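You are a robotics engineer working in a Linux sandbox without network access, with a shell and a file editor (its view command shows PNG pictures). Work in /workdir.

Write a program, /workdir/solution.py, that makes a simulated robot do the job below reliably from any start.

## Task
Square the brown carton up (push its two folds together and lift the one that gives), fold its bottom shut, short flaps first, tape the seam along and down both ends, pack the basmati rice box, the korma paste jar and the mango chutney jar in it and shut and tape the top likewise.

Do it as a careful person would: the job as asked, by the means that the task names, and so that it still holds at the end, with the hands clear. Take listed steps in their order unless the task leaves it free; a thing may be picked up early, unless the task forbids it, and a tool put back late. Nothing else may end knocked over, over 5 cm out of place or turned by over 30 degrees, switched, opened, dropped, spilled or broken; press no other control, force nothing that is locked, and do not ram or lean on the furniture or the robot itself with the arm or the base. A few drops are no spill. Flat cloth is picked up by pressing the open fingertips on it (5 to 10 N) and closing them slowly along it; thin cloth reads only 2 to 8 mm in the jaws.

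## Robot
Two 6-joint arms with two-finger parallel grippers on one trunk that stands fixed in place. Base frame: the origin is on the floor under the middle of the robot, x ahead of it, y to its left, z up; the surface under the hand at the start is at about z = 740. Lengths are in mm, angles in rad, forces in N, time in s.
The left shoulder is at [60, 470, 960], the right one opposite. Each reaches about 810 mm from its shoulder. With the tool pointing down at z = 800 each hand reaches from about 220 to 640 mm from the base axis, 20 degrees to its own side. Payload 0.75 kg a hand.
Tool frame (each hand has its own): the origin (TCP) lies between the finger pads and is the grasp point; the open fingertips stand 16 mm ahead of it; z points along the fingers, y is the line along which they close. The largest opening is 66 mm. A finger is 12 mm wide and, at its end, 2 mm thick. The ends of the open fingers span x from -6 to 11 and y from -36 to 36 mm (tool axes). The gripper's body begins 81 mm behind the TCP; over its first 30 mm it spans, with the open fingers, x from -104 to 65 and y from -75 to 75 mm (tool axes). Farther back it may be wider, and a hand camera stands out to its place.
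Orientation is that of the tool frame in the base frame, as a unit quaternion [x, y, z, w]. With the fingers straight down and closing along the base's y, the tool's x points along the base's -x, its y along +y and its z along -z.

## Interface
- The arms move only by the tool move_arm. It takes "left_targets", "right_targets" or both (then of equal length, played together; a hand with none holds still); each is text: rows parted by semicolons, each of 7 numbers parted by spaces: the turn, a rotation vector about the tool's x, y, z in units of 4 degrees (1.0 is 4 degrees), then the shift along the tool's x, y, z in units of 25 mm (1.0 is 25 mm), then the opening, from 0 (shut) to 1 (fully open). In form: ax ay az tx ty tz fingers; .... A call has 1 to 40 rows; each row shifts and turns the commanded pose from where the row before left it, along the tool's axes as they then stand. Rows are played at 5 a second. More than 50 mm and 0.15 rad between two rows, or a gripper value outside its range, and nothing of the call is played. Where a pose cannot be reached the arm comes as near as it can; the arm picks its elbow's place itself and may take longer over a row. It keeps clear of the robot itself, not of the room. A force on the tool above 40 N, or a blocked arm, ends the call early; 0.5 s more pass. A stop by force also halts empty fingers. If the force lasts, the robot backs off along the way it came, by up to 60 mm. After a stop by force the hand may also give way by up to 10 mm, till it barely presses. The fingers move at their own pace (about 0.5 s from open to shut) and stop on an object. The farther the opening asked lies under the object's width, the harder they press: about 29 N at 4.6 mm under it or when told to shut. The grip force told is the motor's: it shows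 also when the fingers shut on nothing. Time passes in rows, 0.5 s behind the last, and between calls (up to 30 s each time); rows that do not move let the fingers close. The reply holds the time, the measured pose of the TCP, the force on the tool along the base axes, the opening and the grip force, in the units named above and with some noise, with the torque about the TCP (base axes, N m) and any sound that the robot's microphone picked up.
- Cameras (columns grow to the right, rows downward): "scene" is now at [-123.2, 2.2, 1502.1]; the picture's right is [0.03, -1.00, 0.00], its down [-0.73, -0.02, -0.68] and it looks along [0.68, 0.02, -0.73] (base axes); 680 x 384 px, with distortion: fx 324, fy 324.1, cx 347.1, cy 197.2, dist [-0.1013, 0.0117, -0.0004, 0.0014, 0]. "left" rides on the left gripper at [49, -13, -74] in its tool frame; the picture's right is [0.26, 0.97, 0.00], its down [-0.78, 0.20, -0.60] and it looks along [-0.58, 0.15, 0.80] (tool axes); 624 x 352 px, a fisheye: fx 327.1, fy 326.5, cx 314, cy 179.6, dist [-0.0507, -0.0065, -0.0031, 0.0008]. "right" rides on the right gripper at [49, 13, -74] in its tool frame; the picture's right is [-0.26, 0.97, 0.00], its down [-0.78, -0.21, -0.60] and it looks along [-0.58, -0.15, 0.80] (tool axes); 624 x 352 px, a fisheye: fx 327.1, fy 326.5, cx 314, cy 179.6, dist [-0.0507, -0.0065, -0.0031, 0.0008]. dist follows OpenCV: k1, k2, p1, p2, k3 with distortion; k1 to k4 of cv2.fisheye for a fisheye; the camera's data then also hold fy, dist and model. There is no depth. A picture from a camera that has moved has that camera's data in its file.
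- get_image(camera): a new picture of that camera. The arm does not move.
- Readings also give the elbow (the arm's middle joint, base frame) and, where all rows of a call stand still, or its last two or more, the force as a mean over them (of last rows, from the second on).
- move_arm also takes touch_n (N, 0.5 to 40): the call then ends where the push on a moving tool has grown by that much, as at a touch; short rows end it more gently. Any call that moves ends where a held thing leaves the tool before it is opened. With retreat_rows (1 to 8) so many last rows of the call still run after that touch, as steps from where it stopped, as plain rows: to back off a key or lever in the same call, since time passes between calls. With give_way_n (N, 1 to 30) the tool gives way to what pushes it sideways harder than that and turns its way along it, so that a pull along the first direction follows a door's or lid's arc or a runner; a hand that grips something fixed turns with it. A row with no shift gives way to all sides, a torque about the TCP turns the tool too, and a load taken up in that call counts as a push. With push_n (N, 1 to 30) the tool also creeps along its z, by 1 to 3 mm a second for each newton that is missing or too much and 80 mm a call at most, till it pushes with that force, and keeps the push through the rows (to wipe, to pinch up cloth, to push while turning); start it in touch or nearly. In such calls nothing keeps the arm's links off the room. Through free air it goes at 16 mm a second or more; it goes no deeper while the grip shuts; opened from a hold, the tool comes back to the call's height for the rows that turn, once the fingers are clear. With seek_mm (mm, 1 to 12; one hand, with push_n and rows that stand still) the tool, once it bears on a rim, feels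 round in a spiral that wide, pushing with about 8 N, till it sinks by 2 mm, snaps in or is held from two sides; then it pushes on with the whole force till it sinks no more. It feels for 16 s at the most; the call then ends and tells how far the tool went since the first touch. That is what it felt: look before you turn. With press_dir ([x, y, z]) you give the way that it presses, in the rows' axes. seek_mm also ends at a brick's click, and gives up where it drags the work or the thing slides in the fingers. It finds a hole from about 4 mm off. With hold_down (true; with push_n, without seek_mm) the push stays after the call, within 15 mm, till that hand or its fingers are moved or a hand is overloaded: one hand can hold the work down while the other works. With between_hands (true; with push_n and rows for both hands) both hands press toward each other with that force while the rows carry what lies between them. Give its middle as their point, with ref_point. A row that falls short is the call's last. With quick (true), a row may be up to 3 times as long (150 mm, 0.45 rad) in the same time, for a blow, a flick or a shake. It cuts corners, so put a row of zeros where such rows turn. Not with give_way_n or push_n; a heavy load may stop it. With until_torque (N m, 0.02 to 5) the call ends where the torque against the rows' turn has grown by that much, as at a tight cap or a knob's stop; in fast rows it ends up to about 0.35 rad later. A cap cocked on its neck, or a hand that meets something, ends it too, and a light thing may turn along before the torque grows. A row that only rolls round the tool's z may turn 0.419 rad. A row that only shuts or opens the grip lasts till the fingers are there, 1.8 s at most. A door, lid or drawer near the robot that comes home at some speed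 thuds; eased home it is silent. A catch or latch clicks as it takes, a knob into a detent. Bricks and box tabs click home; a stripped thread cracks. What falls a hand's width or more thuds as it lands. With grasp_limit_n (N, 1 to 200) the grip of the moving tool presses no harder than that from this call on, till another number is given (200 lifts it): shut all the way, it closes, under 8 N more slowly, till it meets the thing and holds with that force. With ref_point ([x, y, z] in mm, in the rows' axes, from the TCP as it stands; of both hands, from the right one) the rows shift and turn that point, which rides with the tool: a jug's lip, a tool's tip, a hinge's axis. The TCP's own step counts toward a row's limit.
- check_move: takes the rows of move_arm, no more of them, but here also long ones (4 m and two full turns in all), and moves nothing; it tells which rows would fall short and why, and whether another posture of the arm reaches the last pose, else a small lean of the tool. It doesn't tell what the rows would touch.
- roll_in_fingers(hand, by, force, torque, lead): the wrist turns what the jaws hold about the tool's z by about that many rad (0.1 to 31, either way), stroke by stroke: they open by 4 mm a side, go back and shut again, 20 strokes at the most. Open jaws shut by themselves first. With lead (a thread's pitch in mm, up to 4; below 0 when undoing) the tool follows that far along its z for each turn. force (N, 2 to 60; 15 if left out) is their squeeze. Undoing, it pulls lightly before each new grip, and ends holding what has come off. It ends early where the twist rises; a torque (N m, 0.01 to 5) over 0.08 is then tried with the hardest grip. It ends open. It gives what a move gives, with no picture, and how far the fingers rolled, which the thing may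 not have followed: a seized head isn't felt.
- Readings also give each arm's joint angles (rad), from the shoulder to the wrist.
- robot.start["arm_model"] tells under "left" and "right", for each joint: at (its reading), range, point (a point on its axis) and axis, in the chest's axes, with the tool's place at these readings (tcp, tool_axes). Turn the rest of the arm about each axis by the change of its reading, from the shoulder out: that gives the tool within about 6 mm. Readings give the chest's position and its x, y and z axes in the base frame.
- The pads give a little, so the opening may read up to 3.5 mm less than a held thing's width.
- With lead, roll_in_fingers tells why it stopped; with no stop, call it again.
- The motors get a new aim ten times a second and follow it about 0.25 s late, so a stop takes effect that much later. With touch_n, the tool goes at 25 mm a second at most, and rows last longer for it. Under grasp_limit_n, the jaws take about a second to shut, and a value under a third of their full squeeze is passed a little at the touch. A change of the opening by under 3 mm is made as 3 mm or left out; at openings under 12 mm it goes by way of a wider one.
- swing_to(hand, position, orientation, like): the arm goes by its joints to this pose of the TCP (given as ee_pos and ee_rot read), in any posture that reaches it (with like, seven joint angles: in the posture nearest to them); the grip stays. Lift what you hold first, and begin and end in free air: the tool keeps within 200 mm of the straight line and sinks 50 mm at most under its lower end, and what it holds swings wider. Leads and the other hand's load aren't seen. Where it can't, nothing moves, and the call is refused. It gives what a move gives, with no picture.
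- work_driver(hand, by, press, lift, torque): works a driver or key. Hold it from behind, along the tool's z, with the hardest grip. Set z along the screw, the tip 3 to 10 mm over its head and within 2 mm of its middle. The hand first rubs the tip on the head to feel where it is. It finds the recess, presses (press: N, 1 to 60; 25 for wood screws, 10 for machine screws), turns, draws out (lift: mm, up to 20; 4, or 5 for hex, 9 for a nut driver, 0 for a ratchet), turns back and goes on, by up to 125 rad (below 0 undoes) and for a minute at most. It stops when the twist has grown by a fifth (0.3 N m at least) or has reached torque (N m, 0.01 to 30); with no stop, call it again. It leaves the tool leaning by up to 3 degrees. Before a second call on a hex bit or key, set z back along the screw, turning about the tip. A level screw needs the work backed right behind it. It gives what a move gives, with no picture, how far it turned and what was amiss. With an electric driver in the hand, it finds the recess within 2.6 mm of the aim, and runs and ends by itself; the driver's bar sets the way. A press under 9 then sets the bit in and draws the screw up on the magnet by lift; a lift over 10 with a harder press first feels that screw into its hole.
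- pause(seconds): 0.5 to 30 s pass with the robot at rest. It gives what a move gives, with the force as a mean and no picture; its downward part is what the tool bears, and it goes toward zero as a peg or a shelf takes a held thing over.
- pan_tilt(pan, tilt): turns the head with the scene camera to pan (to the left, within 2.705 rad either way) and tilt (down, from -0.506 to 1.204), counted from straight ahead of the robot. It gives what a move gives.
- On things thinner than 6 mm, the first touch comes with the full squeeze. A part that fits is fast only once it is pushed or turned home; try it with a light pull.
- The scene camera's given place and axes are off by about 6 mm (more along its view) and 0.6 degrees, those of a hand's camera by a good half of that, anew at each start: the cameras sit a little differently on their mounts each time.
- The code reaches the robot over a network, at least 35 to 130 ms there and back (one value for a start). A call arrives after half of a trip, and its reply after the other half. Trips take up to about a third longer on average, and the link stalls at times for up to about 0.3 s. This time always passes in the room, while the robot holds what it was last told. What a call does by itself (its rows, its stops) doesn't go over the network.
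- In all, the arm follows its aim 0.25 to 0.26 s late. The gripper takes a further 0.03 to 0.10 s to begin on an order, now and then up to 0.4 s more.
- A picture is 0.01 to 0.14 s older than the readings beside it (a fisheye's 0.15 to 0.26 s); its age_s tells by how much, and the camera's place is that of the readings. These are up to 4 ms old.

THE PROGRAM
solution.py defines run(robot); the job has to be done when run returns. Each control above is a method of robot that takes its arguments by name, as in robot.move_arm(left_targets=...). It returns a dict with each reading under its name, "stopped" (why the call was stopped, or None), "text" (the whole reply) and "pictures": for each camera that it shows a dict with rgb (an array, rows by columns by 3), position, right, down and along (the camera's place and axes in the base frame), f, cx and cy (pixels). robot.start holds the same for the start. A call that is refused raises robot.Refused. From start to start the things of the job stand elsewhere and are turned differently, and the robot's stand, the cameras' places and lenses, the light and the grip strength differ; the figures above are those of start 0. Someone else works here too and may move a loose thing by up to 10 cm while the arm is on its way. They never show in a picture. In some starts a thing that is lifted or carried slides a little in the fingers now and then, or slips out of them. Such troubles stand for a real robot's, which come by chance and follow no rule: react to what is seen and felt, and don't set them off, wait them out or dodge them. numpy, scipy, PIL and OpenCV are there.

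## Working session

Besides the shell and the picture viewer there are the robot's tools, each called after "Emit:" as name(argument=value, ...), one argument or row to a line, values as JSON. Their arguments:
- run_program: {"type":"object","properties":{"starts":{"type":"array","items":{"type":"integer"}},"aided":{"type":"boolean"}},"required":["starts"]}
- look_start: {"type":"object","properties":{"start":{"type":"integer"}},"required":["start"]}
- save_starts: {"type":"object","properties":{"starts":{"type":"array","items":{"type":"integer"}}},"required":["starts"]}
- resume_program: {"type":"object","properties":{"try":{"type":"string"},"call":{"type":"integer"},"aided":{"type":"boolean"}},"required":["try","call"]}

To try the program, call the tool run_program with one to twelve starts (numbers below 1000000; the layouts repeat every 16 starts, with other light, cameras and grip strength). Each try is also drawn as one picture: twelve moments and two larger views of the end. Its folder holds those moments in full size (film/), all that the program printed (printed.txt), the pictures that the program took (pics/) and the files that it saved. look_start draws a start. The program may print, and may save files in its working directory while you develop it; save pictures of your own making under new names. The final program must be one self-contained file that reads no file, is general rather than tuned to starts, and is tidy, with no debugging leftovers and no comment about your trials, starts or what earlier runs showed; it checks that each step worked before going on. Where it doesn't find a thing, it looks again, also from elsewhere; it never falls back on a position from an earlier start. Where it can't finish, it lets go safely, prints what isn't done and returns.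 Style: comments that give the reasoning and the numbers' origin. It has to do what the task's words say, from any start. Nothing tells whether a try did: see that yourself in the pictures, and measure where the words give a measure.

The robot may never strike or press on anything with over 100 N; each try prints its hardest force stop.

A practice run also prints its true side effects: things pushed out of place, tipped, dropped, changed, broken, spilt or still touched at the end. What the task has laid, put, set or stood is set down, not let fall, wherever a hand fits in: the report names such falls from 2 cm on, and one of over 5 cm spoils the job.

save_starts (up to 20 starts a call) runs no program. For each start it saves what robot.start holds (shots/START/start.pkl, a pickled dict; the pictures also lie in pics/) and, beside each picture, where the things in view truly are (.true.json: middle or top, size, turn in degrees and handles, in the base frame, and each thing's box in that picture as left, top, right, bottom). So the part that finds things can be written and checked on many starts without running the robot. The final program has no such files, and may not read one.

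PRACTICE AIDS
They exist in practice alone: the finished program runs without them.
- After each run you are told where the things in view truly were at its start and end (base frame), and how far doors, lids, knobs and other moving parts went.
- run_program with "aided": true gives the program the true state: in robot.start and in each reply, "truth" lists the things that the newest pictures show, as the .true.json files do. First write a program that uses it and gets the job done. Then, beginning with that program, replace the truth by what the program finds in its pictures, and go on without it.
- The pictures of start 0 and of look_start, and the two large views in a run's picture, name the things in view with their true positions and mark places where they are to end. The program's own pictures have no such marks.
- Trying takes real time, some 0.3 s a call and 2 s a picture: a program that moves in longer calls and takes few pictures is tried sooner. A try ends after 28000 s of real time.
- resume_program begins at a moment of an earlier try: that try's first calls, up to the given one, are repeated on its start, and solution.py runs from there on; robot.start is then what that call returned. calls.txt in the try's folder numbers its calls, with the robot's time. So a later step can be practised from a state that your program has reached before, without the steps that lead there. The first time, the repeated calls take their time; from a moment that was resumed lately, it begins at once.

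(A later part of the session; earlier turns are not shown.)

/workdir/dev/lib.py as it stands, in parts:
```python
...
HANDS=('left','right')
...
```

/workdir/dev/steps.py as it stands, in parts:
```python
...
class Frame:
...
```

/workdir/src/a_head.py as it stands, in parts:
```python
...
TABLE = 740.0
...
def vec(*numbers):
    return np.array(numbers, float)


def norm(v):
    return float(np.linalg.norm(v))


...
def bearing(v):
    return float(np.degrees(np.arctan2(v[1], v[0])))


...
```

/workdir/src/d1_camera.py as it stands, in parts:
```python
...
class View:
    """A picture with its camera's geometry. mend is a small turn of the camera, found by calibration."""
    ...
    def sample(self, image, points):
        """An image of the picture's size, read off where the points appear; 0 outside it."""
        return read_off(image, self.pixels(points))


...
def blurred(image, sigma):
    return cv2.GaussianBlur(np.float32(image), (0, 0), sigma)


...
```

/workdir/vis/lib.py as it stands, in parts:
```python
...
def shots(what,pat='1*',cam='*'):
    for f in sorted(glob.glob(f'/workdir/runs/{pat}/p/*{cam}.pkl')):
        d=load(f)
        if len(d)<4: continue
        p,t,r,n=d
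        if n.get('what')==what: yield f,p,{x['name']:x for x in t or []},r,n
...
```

View /workdir/work/a.png

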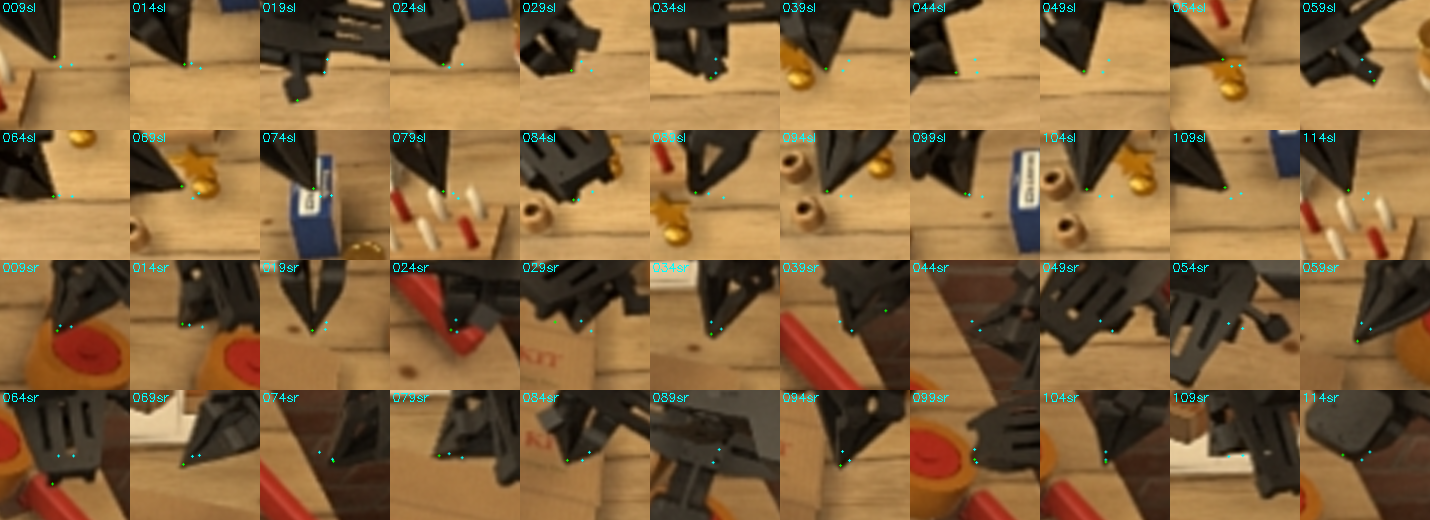

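```bash
cd /workdir && cat > vis/cal2.py <<'E'
exec(open('/workdir/vis/lib.py').read())
from scipy.sparse import lil_matrix
S=1.0
x,y=np.mgrid[270:760:S,-700:640:S]; table=np.dstack([x,y,np.full(x.shape,TABLE)])
sift=cv2.SIFT_create(contrastThreshold=0.012,edgeThreshold=14)
for run in sys.argv[1:]:
    f0,p0,T0,_,_=next(shots('empty',run)); pics=[('scene',View(p0),None)]
    for cam,h in zip('lr',HANDS): pics+=[(h,View(p),r) for f,p,T,r,n in shots('cal',run,cam)]
    c=T0['brown carton'] if 'brown carton' in T0 else None
    fb,ft=(vec(*T0[f'brown carton front {e} flap']['centre']) for e in ('bottom','top')); fr=Frame((fb+ft)/2,bearing(ft-fb))
    F=[]
    for h,v,r in pics:
        o=v.sample(v.rgb,table); g=np.log(o[...,1]+10); ok=ndimage.binary_erosion((o[...,0]>0.45*np.percentile(v.rgb[...,0],90))&(o[...,0]>1.35*o[...,2]),iterations=1)
        ok=ndimage.binary_erosion(ndimage.binary_closing(ok,iterations=8),iterations=8)
        g=np.uint8(np.clip(128+400*(g-blurred(g,15)),0,255)); k,d=sift.detectAndCompute(g,np.uint8(ok)*255)
        P=np.array([(270+q.pt[1]*S,-700+q.pt[0]*S,TABLE) for q in k]).reshape(-1,3); F.append((P,d))
    M=[]
    for i in range(len(pics)):
        for j in range(i):
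            (P,d),(Q,e)=F[i],F[j]
            if len(P)<8 or len(Q)<8: continue
            near=np.linalg.norm(P[:,None,:2]-Q[:,:2],axis=-1)<55
            m=[a[0] for a in cv2.BFMatcher().knnMatch(d,e,2,np.uint8(near)) if len(a)==2 and a[0].distance<.75*a[1].distance and a[0].distance<260]
            if len(m)<8: continue
            a,b=P[[q.queryIdx for q in m]],Q[[q.trainIdx for q in m]]
            H,inl=cv2.findHomography(a[:,:2],b[:,:2],cv2.RANSAC,2.0)
            if H is None or inl.sum()<7: continue
            idx=np.flatnonzero(inl); idx=np.random.default_rng(0).permutation(idx)[:25]
            M+=[(i,j,a[q],b[q]) for q in idx]
    pickle.dump(([(h,v.eye,v.axes,r) for h,v,r in pics],M,(fr.c,fr.psi)),open(f'/workdir/work/cal_{run}.pkl','wb'))
    print(run,len(M),np.bincount([m[0] for m in M]+[m[1] for m in M]))
E
python3 vis/cal2.py 128_start53 128_start54 & python3 vis/cal2.py 128_start41 128_start47; wait
```

```text
Traceback (most recent call last):
  File "/workdir/vis/cal2.py", line 10, in <module>
    fb,ft=(vec(*T0[f'brown carton front {e} flap']['centre']) for e in ('bottom','top')); fr=Frame((fb+ft)/2,bearing(ft-fb))
    ^^^^^
  File "/workdir/vis/cal2.py", line 10, in <genexpr>
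    fb,ft=(vec(*T0[f'brown carton front {e} flap']['centre']) for e in ('bottom','top')); fr=Frame((fb+ft)/2,bearing(ft-fb))
                ~~^^^^^^^^^^^^^^^^^^^^^^^^^^^^^^^^
KeyError: 'brown carton front bottom flap'
Traceback (most recent call last):
  File "/workdir/vis/cal2.py", line 10, in <module>
    fb,ft=(vec(*T0[f'brown carton front {e} flap']['centre']) for e in ('bottom','top')); fr=Frame((fb+ft)/2,bearing(ft-fb))
    ^^^^^
  File "/workdir/vis/cal2.py", line 10, in <genexpr>
    fb,ft=(vec(*T0[f'brown carton front {e} flap']['centre']) for e in ('bottom','top')); fr=Frame((fb+ft)/2,bearing(ft-fb))
                ~~^^^^^^^^^^^^^^^^^^^^^^^^^^^^^^^^
KeyError: 'brown carton front bottom flap'
```

```bash
cd /workdir && wc -l src/*.py && cat bld && ls dev vis work | head -100 && ls runs | tail -30
```

```text
  105 src/a_head.py
  271 src/b_arms.py
   41 src/c_model.py
  115 src/d1_camera.py
  216 src/d2_things.py
  141 src/d3_carton.py
  109 src/d4_eyes.py
  891 src/e_job.py
 1889 total
#!/usr/bin/env python3
# bld [stop=step] [patience=N] [last=N] [loud=step:level,...] [from=run@call] [x=extra.py] [final]
import sys,glob,os,py_compile
a=dict(x.split('=',1) if '=' in x else (x,1) for x in sys.argv[1:])
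src=''.join(open(f).read() for f in sorted(glob.glob('/workdir/src/*.py')))
if 'final' not in a:
    res=None
    if 'from' in a:
        res=[(os.path.basename(sorted(glob.glob(f'/workdir/runs/{r}*'))[0]),int(c)) for r,c in (x.split('@') for x in a['from'].split(','))]
    loud={k:int(v) for k,v in (x.split(':') for x in a.get('loud','').split(',') if x)}
    src+=f"\nRESUME={res!r}; STOP={a.get('stop')!r}; PATIENCE={int(a.get('patience',3))}; LAST={int(a.get('last',99))}; LOUD={loud!r}\n"+open('/workdir/dev/over.py').read()
    if 'x' in a: src+=open(a['x']).read()
open('/workdir/solution.py','w').write(src); py_compile.compile('/workdir/solution.py',doraise=True)
dev:
e.py
geo.py
lib.py
lib0.py
over.py
steps.py
x1.py
x_cal.py
x_film.py
x_open.py

vis:
cal0.py
cal1.py
cal2.py
ev.py
far.py
hd.py
hd2.py
lib.py
r1.py
r2.py
r3.py
r4.py
rice.py
rice2.py
seam.py
t1.py
t2.py
t3.py
t4.py
t5.py
t6.py
t7.py
t8.py
t9.py
tint.py

work:
a.png
b.png
cm.py
crop.py
dry.py
dry2.py
e1.py
ed.py
ks.py
lay.py
lay2.py
m.png
m2.png
m3.png
mont.py
pk.py
rice.pkl
rin.py
roll.pkl
sheet.py
t.py
u.py
x_crease.py
113_start35
114_start35
115_start35
116_start35
117_start35
118_start35
119_start35
120_start33
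121_start33
122_start33
123_start36
124_start36
125_start36
126_start34
127_start40
127_start41
127_start42
127_start43
127_start44
127_start45
127_start46
127_start47
127_start50
127_start53
127_start54
127_start55
128_start41
128_start47
128_start53
128_start54
```

```bash
cd /workdir && cat vis/cal2.py && cat dev/x_cal.py && cat vis/lib.py
```

```text
exec(open('/workdir/vis/lib.py').read())
from scipy.sparse import lil_matrix
S=1.0
x,y=np.mgrid[270:760:S,-700:640:S]; table=np.dstack([x,y,np.full(x.shape,TABLE)])
sift=cv2.SIFT_create(contrastThreshold=0.012,edgeThreshold=14)
for run in sys.argv[1:]:
    f0,p0,T0,_,_=next(shots('empty',run)); pics=[('scene',View(p0),None)]
    for cam,h in zip('lr',HANDS): pics+=[(h,View(p),r) for f,p,T,r,n in shots('cal',run,cam)]
    c=T0['brown carton'] if 'brown carton' in T0 else None
    fb,ft=(vec(*T0[f'brown carton front {e} flap']['centre']) for e in ('bottom','top')); fr=Frame((fb+ft)/2,bearing(ft-fb))
    F=[]
    for h,v,r in pics:
        o=v.sample(v.rgb,table); g=np.log(o[...,1]+10); ok=ndimage.binary_erosion((o[...,0]>0.45*np.percentile(v.rgb[...,0],90))&(o[...,0]>1.35*o[...,2]),iterations=1)
        ok=ndimage.binary_erosion(ndimage.binary_closing(ok,iterations=8),iterations=8)
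        g=np.uint8(np.clip(128+400*(g-blurred(g,15)),0,255)); k,d=sift.detectAndCompute(g,np.uint8(ok)*255)
        P=np.array([(270+q.pt[1]*S,-700+q.pt[0]*S,TABLE) for q in k]).reshape(-1,3); F.append((P,d))
    M=[]
    for i in range(len(pics)):
        for j in range(i):
            (P,d),(Q,e)=F[i],F[j]
            if len(P)<8 or len(Q)<8: continue
            near=np.linalg.norm(P[:,None,:2]-Q[:,:2],axis=-1)<55
            m=[a[0] for a in cv2.BFMatcher().knnMatch(d,e,2,np.uint8(near)) if len(a)==2 and a[0].distance<.75*a[1].distance and a[0].distance<260]
            if len(m)<8: continue
            a,b=P[[q.queryIdx for q in m]],Q[[q.trainIdx for q in m]]
            H,inl=cv2.findHomography(a[:,:2],b[:,:2],cv2.RANSAC,2.0)
            if H is None or inl.sum()<7: continue
            idx=np.flatnonzero(inl); idx=np.random.default_rng(0).permutation(idx)[:25]
            M+=[(i,j,a[q],b[q]) for q in idx]
    pickle.dump(([(h,v.eye,v.axes,r) for h,v,r in pics],M,(fr.c,fr.psi)),open(f'/workdir/work/cal_{run}.pkl','wb'))
    print(run,len(M),np.bincount([m[0] for m in M]+[m[1] for m in M]))

def work(self):
    arms, eyes = self.arms, self.eyes
    for h in HANDS: arms.put_at(h, HOME[h])
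    arms.call("pan_tilt", pan=-0.04, tilt=0.88)
    NOTE['what'] = 'empty'; eyes.view()
    rng = np.random.default_rng(1)
    def draw(h):
        while True:
            p = vec(rng.uniform(260, 480), rng.uniform(80, 330) if h == 'left' else rng.uniform(-480, -170), rng.uniform(890, 1000))
            axes = turn(heading(rng.uniform(0, 360)), rng.uniform(0, 48)) @ turn(Z, rng.uniform(0, 360)) @ DOWN
            pose = Pose(p, axes, 0); q = joints_for(h, pose)
            if q is None or stretch(h, pose) > 570 or stretch(h, pose) < 280 or abs(q[5]) > 150 or not 18 < q[4] < 115 or abs(q[3]) > 90 or q[1] > 60: continue
            if (p - 200 * axes[:, 2])[1] * SIDE[h] < (120 if h == 'left' else 200): continue
            eye, look = p + axes @ vec(49, -13 * SIDE[h], -74), axes @ vec(-.58, .15 * SIDE[h], .8)
            hit = eye + look * (TABLE - eye[2]) / look[2]
            if look[2] < -0.55 and 330 < hit[0] < 560 and (150 < hit[1] < 480 if h == 'left' else -560 < hit[1] < 0): return pose
    for i in range(22):
        goals = {h: draw(h) for h in HANDS}
        try:
            arms.swing({h: g.shifted((20 if i % 3 else -20) * Z) for h, g in goals.items()})
            arms.glide(goals, step=10, rest=2)
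        except Setback as x:
            print('!!', x)
            for h in HANDS: arms.put_at(h, HOME[h])
            continue
        NOTE['what'] = 'cal'
        for c in ('left', 'right', 'scene'): eyes.view(c)
Job.work = work
import glob,pickle,sys,os,time
for f in sorted(glob.glob('/workdir/src/[a-d]*.py')): exec(compile(open(f).read(),f,'exec'))
np.set_printoptions(precision=1,suppress=True,linewidth=200)
def load(f): return pickle.load(open(f,'rb'))
def shots(what,pat='1*',cam='*'):
    for f in sorted(glob.glob(f'/workdir/runs/{pat}/p/*{cam}.pkl')):
        d=load(f)
        if len(d)<4: continue
        p,t,r,n=d
        if n.get('what')==what: yield f,p,{x['name']:x for x in t or []},r,n
def tag(f): return f.split('/')[-3].replace('_start','s')+'/'+f.split('/')[-1][:-4]
def meas(r,h): return Pose(vec(*r[h+'_ee_pos']),Rotation.from_quat(r[h+'_ee_rot']).as_matrix())
def grid(ims,cols,out='/workdir/work/a.png'):
    h=max(a.shape[0] for a in ims); w=max(a.shape[1] for a in ims); rows=-(-len(ims)//cols); M=np.zeros((h*rows,w*cols,3),np.uint8)
    for i,a in enumerate(ims):
        a=np.clip(a,0,255); a=a if a.ndim==3 else np.dstack([a]*3)
        M[i//cols*h:i//cols*h+a.shape[0],i%cols*w:i%cols*w+a.shape[1]]=a
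    cv2.imwrite(out,M[...,::-1])
def label(a,t):
    a=np.ascontiguousarray(np.clip(a,0,255).astype(np.uint8)); cv2.putText(a,t,(2,11),0,.4,(0,255,255),1); return a
def first_truth(run,name):
    for f in sorted(glob.glob(f'{run}/p/*.pkl')):
        for x in load(f)[1] or []:
            if x['name']==name: return x
from functools import lru_cache
@lru_cache(None)
def mend_of(run,loud=False):
    for s in glob.glob(f'{run}/state/*.pkl'):
        try: return load(s)['mend']
        except Exception: break
    fs=sorted(glob.glob(f'{run}/p/*s.pkl')); D=[load(f) for f in fs[:4]]
    cal=[d for d in D if len(d)>3 and d[3].get('what')=='calib']
    if not cal:
        src=open(f'{run}/solution.py').read().split('RESUME=(')
        return mend_of('/workdir/runs/'+src[1].split("'")[1]) if len(src)>1 else None
    empty=View(next(d for d in D if d[3].get('what')!='calib')[0]); pairs=[]
    for p,t,r,n in cal:
        for h in HANDS:
            q=fingertip_in(View(p),empty,meas(r,h))
            if q: pairs.append(q)
    M=camera_mend(empty,pairs)
    if loud: print(run[-12:],len(pairs),*[a-b for a,b in pairs],np.degrees(Rotation.from_matrix(M).as_rotvec()))
    return M
def view_of(f,p=None):
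    p=p or load(f)[0]
    return View(p,mend_of(f.split('/p/')[0])) if f.endswith('s.pkl') else View(p)
def draw(v,c,img=None,col=(0,255,0),k=3):
    P,T,W=outline(c,v.eye,6); f=c.frame; px=v.pixels(f.c+P[:,:1]*f.u+P[:,1:2]*f.w+P[:,2:]*Z)
    if img is None: img=cv2.resize(np.uint8(v.rgb),None,fx=k,fy=k,interpolation=cv2.INTER_CUBIC)
    for x,y in np.int32((px+.5)*k): cv2.circle(img,(x,y),1,col,-1)
    return img,px.mean(0)*k
def crop(img,c,w=400,h=330): return cv2.getRectSubPix(img,(w,h),(float(c[0]),float(c[1])))
def revive(o):
    if isinstance(o, dict): return globals()[o['_t']](*map(revive, o['a'])) if '_t' in o else {k: revive(v) for k, v in o.items()}
    if type(o) in (list, tuple): return type(o)(map(revive, o))
    return o
```

```bash
cd /workdir && python3 - <<'E'
exec(open('/workdir/vis/lib.py').read())
f0,p0,T0,_,_=next(shots('empty','128_start53'))
for k,v in T0.items(): print(k,{a:b for a,b in v.items() if a!='name'})
E
cat src/a_head.py src/b_arms.py
```

```text
basmati rice box {'centre': [664.0, 201.0, 773.0], 'size': [105.0, 46.0, 66.0], 'yaw': -175.0, 'tilt': 0, 'foot_top_z': [740.0, 806.0]}
brown carton inside {'top': [435.0, -70.0, 818.0], 'size': [208.0, 138.0], 'yaw': -108.0}
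korma paste jar {'centre': [382.0, 108.0, 773.0], 'size': [54.0, 54.0, 66.0], 'yaw': -79.0, 'tilt': 0, 'foot_top_z': [740.0, 806.0]}
mango chutney jar {'centre': [548.0, 132.0, 773.0], 'size': [54.0, 54.0, 66.0], 'yaw': 138.0, 'tilt': 0, 'foot_top_z': [740.0, 806.0]}
wooden bead {'centre': [492.0, 437.0, 752.0], 'size': [30.0, 30.0, 25.0], 'yaw': 90.0, 'tilt': 0, 'foot_top_z': [740.0, 765.0]}
red tape gun {'centre': [501.0, -506.0, 769.0], 'size': [307.0, 125.0, 58.0], 'yaw': 21.0, 'tilt': 0, 'foot_top_z': [740.0, 798.0], 'handles': [[420.0, -555.0, 769.0]]}
gold star {'centre': [495.0, 345.0, 777.0], 'size': [55.0, 27.0, 75.0], 'yaw': -90.0, 'tilt': 0, 'foot_top_z': [740.0, 815.0]}
white candle {'centre': [582.0, 418.0, 773.0], 'size': [13.0, 13.0, 54.0], 'yaw': 90.0, 'tilt': 0, 'foot_top_z': [746.0, 800.0]}
red candle {'centre': [582.0, 373.0, 773.0], 'size': [13.0, 13.0, 54.0], 'yaw': 90.0, 'tilt': 0, 'foot_top_z': [746.0, 800.0]}
brown carton back bottom flap {'centre': [347.0, -200.0, 751.0], 'handles': [[308.0, -225.0, 751.0]], 'moves': 'turns', 'axis': [-0.3, -0.95, 0.0], 'pivot': [384.0, -211.0, 751.0], 'now': 0.0, 'shut_open': [90.0, 0.0]}
"""Squares the brown carton, shuts and tapes its bottom, packs it, and shuts and tapes its top.

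Lengths are in mm and angles in degrees, in the robot's base frame.
"""
from collections import Counter, namedtuple
from contextlib import suppress

import cv2
import numpy as np
from scipy import ndimage, optimize
from scipy.spatial.transform import Rotation

X, Y, Z = np.eye(3)
HANDS = ("left", "right")
SIDE = {"left": 1, "right": -1}
TABLE = 740.0


class Setback(Exception):
    """A step did not go as planned; the job lets go, looks again and goes on from what it sees."""


class Slip(Setback):
    """Something that the jaws held has left them."""


class GiveUp(Exception):
    """The job cannot be carried on."""


# ------------------------------------------------------------------------------------------------
# Geometry
# ------------------------------------------------------------------------------------------------

def vec(*numbers):
    return np.array(numbers, float)


def norm(v):
    return float(np.linalg.norm(v))


def unit(v):
    return np.asarray(v, float) / np.linalg.norm(v)


def level(v):
    return vec(v[0], v[1], 0)


def sin(degrees):
    return np.sin(np.radians(degrees))


def cos(degrees):
    return np.cos(np.radians(degrees))


def heading(degrees):
    return vec(cos(degrees), sin(degrees), 0)


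def bearing(v):
    return float(np.degrees(np.arctan2(v[1], v[0])))


def wrap(degrees, period=360):
    return (degrees + period / 2) % period - period / 2


def turn(axis, degrees):
    return Rotation.from_rotvec(unit(axis) * np.radians(degrees)).as_matrix()


def angle_between(first, second):
    return float(np.degrees(Rotation.from_matrix(first.T @ second).magnitude()))


def tool_axes(fingers, jaws):
    """The tool's axes with its fingers along one direction, closing as nearly as may be along another."""
    z = unit(fingers)
    y = unit(jaws - z * (jaws @ z))
    return np.column_stack([np.cross(y, z), y, z])


class Frame:
    """A place on the table. w points along the bearing psi and u a quarter turn to the left of it.

    For the carton, u runs along its long walls toward the left hand's end, w away from the robot.
    """

    def __init__(self, centre, psi):
        self.c, self.psi = level(centre), float(psi)
        self.w, self.u = heading(psi), heading(psi + 90)

    def at(self, u, w, z):
        return self.c + u * self.u + w * self.w + z * Z

    def local(self, point):
        d = point - self.c
        return vec(d @ self.u, d @ self.w, d[2])

    def near(self, other, mm, degrees):
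        return norm(self.c - other.c) <= mm and abs(wrap(self.psi - other.psi)) <= degrees


# ------------------------------------------------------------------------------------------------
# The arms
# ------------------------------------------------------------------------------------------------

# Sizes from robot.start["arm_model"]. The upper arm is cranked by 60 mm over its 300 mm.
SHOULDER = {h: vec(60, 470 * SIDE[h], 960) for h in HANDS}
UPPER_ARM, FOREARM, WRIST_TO_TCP = 305.9, 300.0, 199.7
CRANK = np.degrees(np.arctan2(60, 300))
JOINT_LOW = vec(-172, -102, 4, -172, -103, -173)
JOINT_HIGH = vec(172, 69.5, 176, 172, 124, 173)
# From shoulder to wrist. A straighter arm magnifies its joints' friction till the robot stops it for force.
STRETCH, FULL_STRETCH = 575, 597
TIP = 16             # the fingertips stand this far ahead of the TCP
OPENING = 66
DOWN = tool_axes(-Z, Y)


class Pose(namedtuple("Pose", "p axes grip", defaults=[None])):
    """The TCP's place, the tool's axes and the opening (0 to 1; None leaves it as it is)."""

    def shifted(self, step):
        return self._replace(p=self.p + step)

    def turned(self, axis, degrees, pivot=np.zeros(3)):
        """Turned about a point that is given in the tool's axes."""
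        axes = turn(axis, degrees) @ self.axes
        return Pose(self.p + (self.axes - axes) @ pivot, axes, self.grip)

    def gripping(self, grip):
        return self._replace(grip=grip)


# Straight ahead of each shoulder the arms hide nothing of the work from the head's camera.
HOME = {h: Pose(vec(300, 470 * SIDE[h], 1060), DOWN) for h in HANDS}


def stretch(hand, pose):
    return norm(pose.p - WRIST_TO_TCP * pose.axes[:, 2] - SHOULDER[hand])


def joints_for(hand, pose):
    """Waist, shoulder, elbow, roll, pitch and twist for a pose, with the elbow up; None if too far."""
    d = pose.p - WRIST_TO_TCP * pose.axes[:, 2] - SHOULDER[hand]
    length = norm(d)
    if length > FULL_STRETCH:
        return None
    ahead = unit(level(d))
    side = np.cross(Z, ahead)
    rise = np.arctan2(d[2], d @ ahead) + np.arccos(
        (UPPER_ARM ** 2 + length ** 2 - FOREARM ** 2) / (2 * UPPER_ARM * length))
    fore = unit(d - UPPER_ARM * (ahead * np.cos(rise) + Z * np.sin(rise)))
    shoulder = 90 - np.degrees(rise) - CRANK
    elbow = 90 - np.degrees(np.arctan2(fore[2], fore @ ahead)) - shoulder
    _, y, z = pose.axes.T
    up = np.cross(fore, side)
    roll = np.arctan2(z @ side, -(z @ up))
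    hinge = side * np.cos(roll) + up * np.sin(roll)
    pitch = np.arccos(np.clip(fore @ z, -1, 1))
    twist = np.arctan2(np.cross(hinge, y) @ z, hinge @ y)
    return vec(bearing(ahead), shoulder, elbow, *np.degrees([roll, pitch, twist]))


def pose_for(hand, joints):
    waist, shoulder, elbow, roll, pitch, twist = joints
    ahead, side = heading(waist), heading(waist + 90)
    upper = ahead * sin(shoulder + CRANK) + Z * cos(shoulder + CRANK)
    fore = ahead * sin(shoulder + elbow) + Z * cos(shoulder + elbow)
    up = np.cross(fore, side)
    z = fore * cos(pitch) + (side * sin(roll) - up * cos(roll)) * sin(pitch)
    hinge = side * cos(roll) + up * sin(roll)
    y = hinge * cos(twist) + np.cross(z, hinge) * sin(twist)
    return Pose(SHOULDER[hand] + UPPER_ARM * upper + FOREARM * fore + WRIST_TO_TCP * z, tool_axes(z, y))


def within_reach(hand, pose, axis=None, limit=STRETCH, pivot=np.zeros(3)):
    """The pose, leaned (about the given axis, else toward the shoulder) till the arm reaches it."""
    if axis is None:
        axis = np.cross(pose.axes[:, 2], SHOULDER[hand] - pose.p)
    for degrees in range(60):
        leaned = min((pose.turned(axis, sign * degrees, pivot) for sign in (1, -1)),
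                     key=lambda option: stretch(hand, option))
        if stretch(hand, leaned) <= limit and joints_for(hand, leaned)[1] <= 66:
            return leaned
    raise Setback(f"the {hand} hand cannot reach {pose.p.round()}")


def either_way(hand, pose, twist):
    """The jaws grip alike after half a turn: the way round that leaves the last joint nearer to twist."""
    def miss(option):
        return abs(joints_for(hand, within_reach(hand, option))[5] - twist)
    return min((pose, pose._replace(axes=pose.axes @ turn(Z, 180))), key=miss)


def fingers_at(hand, tip, outward, lean, camera, grip=0):
    """Fingertips at a point, the wrist leaned outward, the hand's camera turned from there by so many degrees."""
    x = turn(Z, camera) @ outward
    axes = turn(np.cross(Z, outward), lean) @ tool_axes(-Z, np.cross(-Z, x))
    return within_reach(hand, Pose(tip - TIP * axes[:, 2], axes, grip))


def overreach(hand, point, force):
    """How far beyond a point the soft arm must aim to push on it with a force (N).

    The waist gives about 0.75 degrees per N m and shoulder and elbow a third of that; along the
    arm only the wrist gives.
    """
    out = level(point - SHOULDER[hand])
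    lever = out @ out / 1000
    ahead = unit(out)
    side = np.cross(Z, ahead)
    return (side * (force @ side) * (0.013 * lever + 0.3) + ahead * (force @ ahead) * 0.3
            + Z * force[2] * (0.0045 * lever + 0.2))


class Arms:
    """Moves the arms by absolute poses. The robot takes steps from its last aim, so that is kept here."""

    def __init__(self, robot):
        self.robot, self.reply = robot, robot.start
        self.aim = {h: self.measured(h).gripping(min(1, self.width(h) / OPENING)) for h in HANDS}

    def call(self, control, **arguments):
        try:
            reply = getattr(self.robot, control)(**arguments)
        except self.robot.Refused as refusal:
            raise Setback(f"{control} was refused: {refusal}") from None
        if "left_ee_pos" in reply:
            self.reply = reply
        return reply

    def measured(self, hand):
        return Pose(vec(*self.reply[hand + "_ee_pos"]), Rotation.from_quat(self.reply[hand + "_ee_rot"]).as_matrix())

    def width(self, hand):
        return self.reply[hand + "_width"]

    def holds(self, hand):
        return self.aim[hand].grip == 0 and self.width(hand) > 1.5

    def force(self, hand):
        return vec(*self.reply[hand + "_contact_force"])

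    def heard(self, sound):
        return sound in (self.reply.get("heard") or "")

    def play(self, paths, **options):
        """Plays a pose a row for each hand. A call that ends early is a setback."""
        for hand, path in paths.items():
            joints = [joints_for(hand, pose) for pose in path]
            if any(q is None or (q < JOINT_LOW).any() or (q > JOINT_HIGH).any() for q in joints):
                raise Setback(f"the {hand} arm cannot follow its way to {path[-1].p.round()}")
        for first in range(0, max(map(len, paths.values())), 40):
            rows = {}
            for hand, path in paths.items():
                lines = []
                for pose in path[first:first + 40]:
                    last = self.aim[hand]
                    pose = pose.gripping(last.grip if pose.grip is None else pose.grip)
                    spin = np.degrees(Rotation.from_matrix(last.axes.T @ pose.axes).as_rotvec()) / 4
                    shift = last.axes.T @ (pose.p - last.p) / 25
                    lines.append(" ".join(f"{n:.4f}" for n in (*spin, *shift, pose.grip)))
                    self.aim[hand] = pose
                rows[hand + "_targets"] = ";".join(lines)
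            reply = self.call("move_arm", **rows, **options)
            if reply["stopped"] or "out of reach" in reply["text"] or "clear of" in reply["text"]:
                for hand in paths:
                    self.aim[hand] = self.measured(hand).gripping(self.aim[hand].grip)
                why = reply["stopped"] or "an arm fell short of its way"
                raise Slip(why) if "left the tool" in why else Setback(why)

    def glide(self, ways, step=30, spin=6, rest=0, **options):
        """Straight lines through each hand's pose or poses, the hands abreast, at most step mm and spin degrees a row."""
        ways = {h: [way] if isinstance(way, Pose) else way for h, way in ways.items()}
        paths = {h: [self.aim[h]] for h in ways}
        for goals in zip(*ways.values()):
            legs = [(paths[h][-1], goal) for h, goal in zip(ways, goals)]
            count = int(np.ceil(max(max(norm(b.p - a.p) / step, angle_between(a.axes, b.axes) / spin, 1)
                                    for a, b in legs)))
            for hand, (a, b) in zip(ways, legs):
                swing = Rotation.from_matrix(a.axes.T @ b.axes).as_rotvec()
                paths[hand] += [Pose(a.p + (b.p - a.p) * t, a.axes @ Rotation.from_rotvec(swing * t).as_matrix(), b.grip)
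                                for t in np.arange(1, count + 1) / count]
        self.play({h: path[1:] + path[-1:] * rest for h, path in paths.items()}, **options)

    def shift(self, steps, **options):
        self.glide({h: self.aim[h].shifted(step) for h, step in steps.items()}, **options)

    def raised(self, hand, height):
        """The hand's aim, straight up to at least this height, leaned if the arm needs that."""
        return within_reach(hand, self.aim[hand].shifted(Z * max(0, height - self.aim[hand].p[2])))

    def grip(self, openings):
        """Four still rows let the fingers get there."""
        self.glide({h: self.aim[h].gripping(opening) for h, opening in openings.items()}, rest=3)

    def let_go(self, openings):
        """Takes the sideways strain out of the arms first, or they would spring off and take a light thing along."""
        self.glide({h: [self.aim[h].shifted(level(self.measured(h).p - self.aim[h].p)).gripping(grip)
                        for grip in (self.aim[h].grip, opening)] for h, opening in openings.items()}, rest=3)

    def swing(self, goals, step=42, spin=8):
        """Through free air by the joints, which takes a long turn of the tool the way round that the wrist allows."""
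        ends = {h: (joints_for(h, self.aim[h]), joints_for(h, goal)) for h, goal in goals.items()}
        if any(q is None for pair in ends.values() for q in pair):
            raise Setback("a pose is out of reach")
        count = 1
        while True:
            paths = {h: [pose_for(h, a + (b - a) * t).gripping(goals[h].grip) for t in np.linspace(0, 1, count + 1)]
                     for h, (a, b) in ends.items()}
            if all(norm(b.p - a.p) < step and angle_between(a.axes, b.axes) < spin
                   for path in paths.values() for a, b in zip(path, path[1:])):
                return self.play({h: path[1:] for h, path in paths.items()})
            count += 1 + count // 6

    def put_at(self, hand, pose):
        """The robot's own joint move. Its aim is absolute, so it also mends ours after stops and pushes."""
        waist, shoulder, elbow, roll, pitch, twist = np.radians(joints_for(hand, pose))
        sign = -SIDE[hand]
        self.call("swing_to", hand=hand, position=pose.p.tolist(),
                  orientation=Rotation.from_matrix(pose.axes).as_quat().tolist(),
                  like=[float(q) for q in (sign * waist, shoulder, 0, elbow, sign * roll, pitch, sign * twist)])
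        self.aim[hand] = pose.gripping(self.aim[hand].grip)

    def settle(self, points, weights=(1, 1, 0), within=5):
        """Weight and friction leave the tool off its aim: move the aim by the miss. Friction swallows less than 5 mm."""
        for _ in range(2):
            misses = {h: (point - self.measured(h).p) * weights for h, point in points.items()}
            misses = {h: miss for h, miss in misses.items() if norm(miss) > within}
            if not misses:
                return
            self.shift(misses, step=8, rest=1)

    def set_down(self, heights):
        """Lowers hands, expected to meet the table at those readings, till they stop following their aim."""
        self.shift({h: Z * min(0, z + 9 - self.measured(h).p[2]) for h, z in heights.items()}, step=8, rest=1)
        sinking = list(heights)
        free = {h: self.force(h)[2] for h in heights}
        for _ in range(11):
            before = {h: self.measured(h).p[2] for h in sinking}
            self.shift({h: -4 * Z for h in sinking}, rest=1)
            borne = {h: self.force(h)[2] - max(free[h], 4) for h in sinking}
            # Well above the table, a hand that stands still is more likely held by its joints' friction.
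            sinking = [h for h in sinking if (borne[h] < 14 if before[h] > heights[h] + 13
                                              else borne[h] < 5 and before[h] - self.measured(h).p[2] > 1.5)]
            if not sinking:
                return
        raise Setback(f"the {sinking[0]} hand does not come down where the table should be")

    @staticmethod
    def aside(hand, pose, height):
        """A pose over the work and nearer to the hand's shoulder, where the tool can turn clear of the other hand."""
        p = pose.p + 110 * unit(level(SHOULDER[hand] - pose.p))
        return within_reach(hand, pose._replace(p=vec(p[0], p[1], max(p[2], height))))

    def come(self, goals, height):
        """From home to poses over the work, whose highest part the fingertips clear at the given height."""
        self.swing({h: self.aside(h, goal, height) for h, goal in goals.items()})
        self.glide({h: [within_reach(h, goal.shifted(Z * max(0, height - goal.p[2]))), goal]
                    for h, goal in goals.items()}, step=25, rest=1)

    def leave(self, hands, height):
        """Straight up to the given height, aside and home."""
        ways = {}
        for hand in hands:
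            over = self.raised(hand, height)
            ways[hand] = [over, self.aside(hand, over, height)]
        self.glide(ways, step=20)
        for hand in hands:
            self.put_at(hand, HOME[hand])
```

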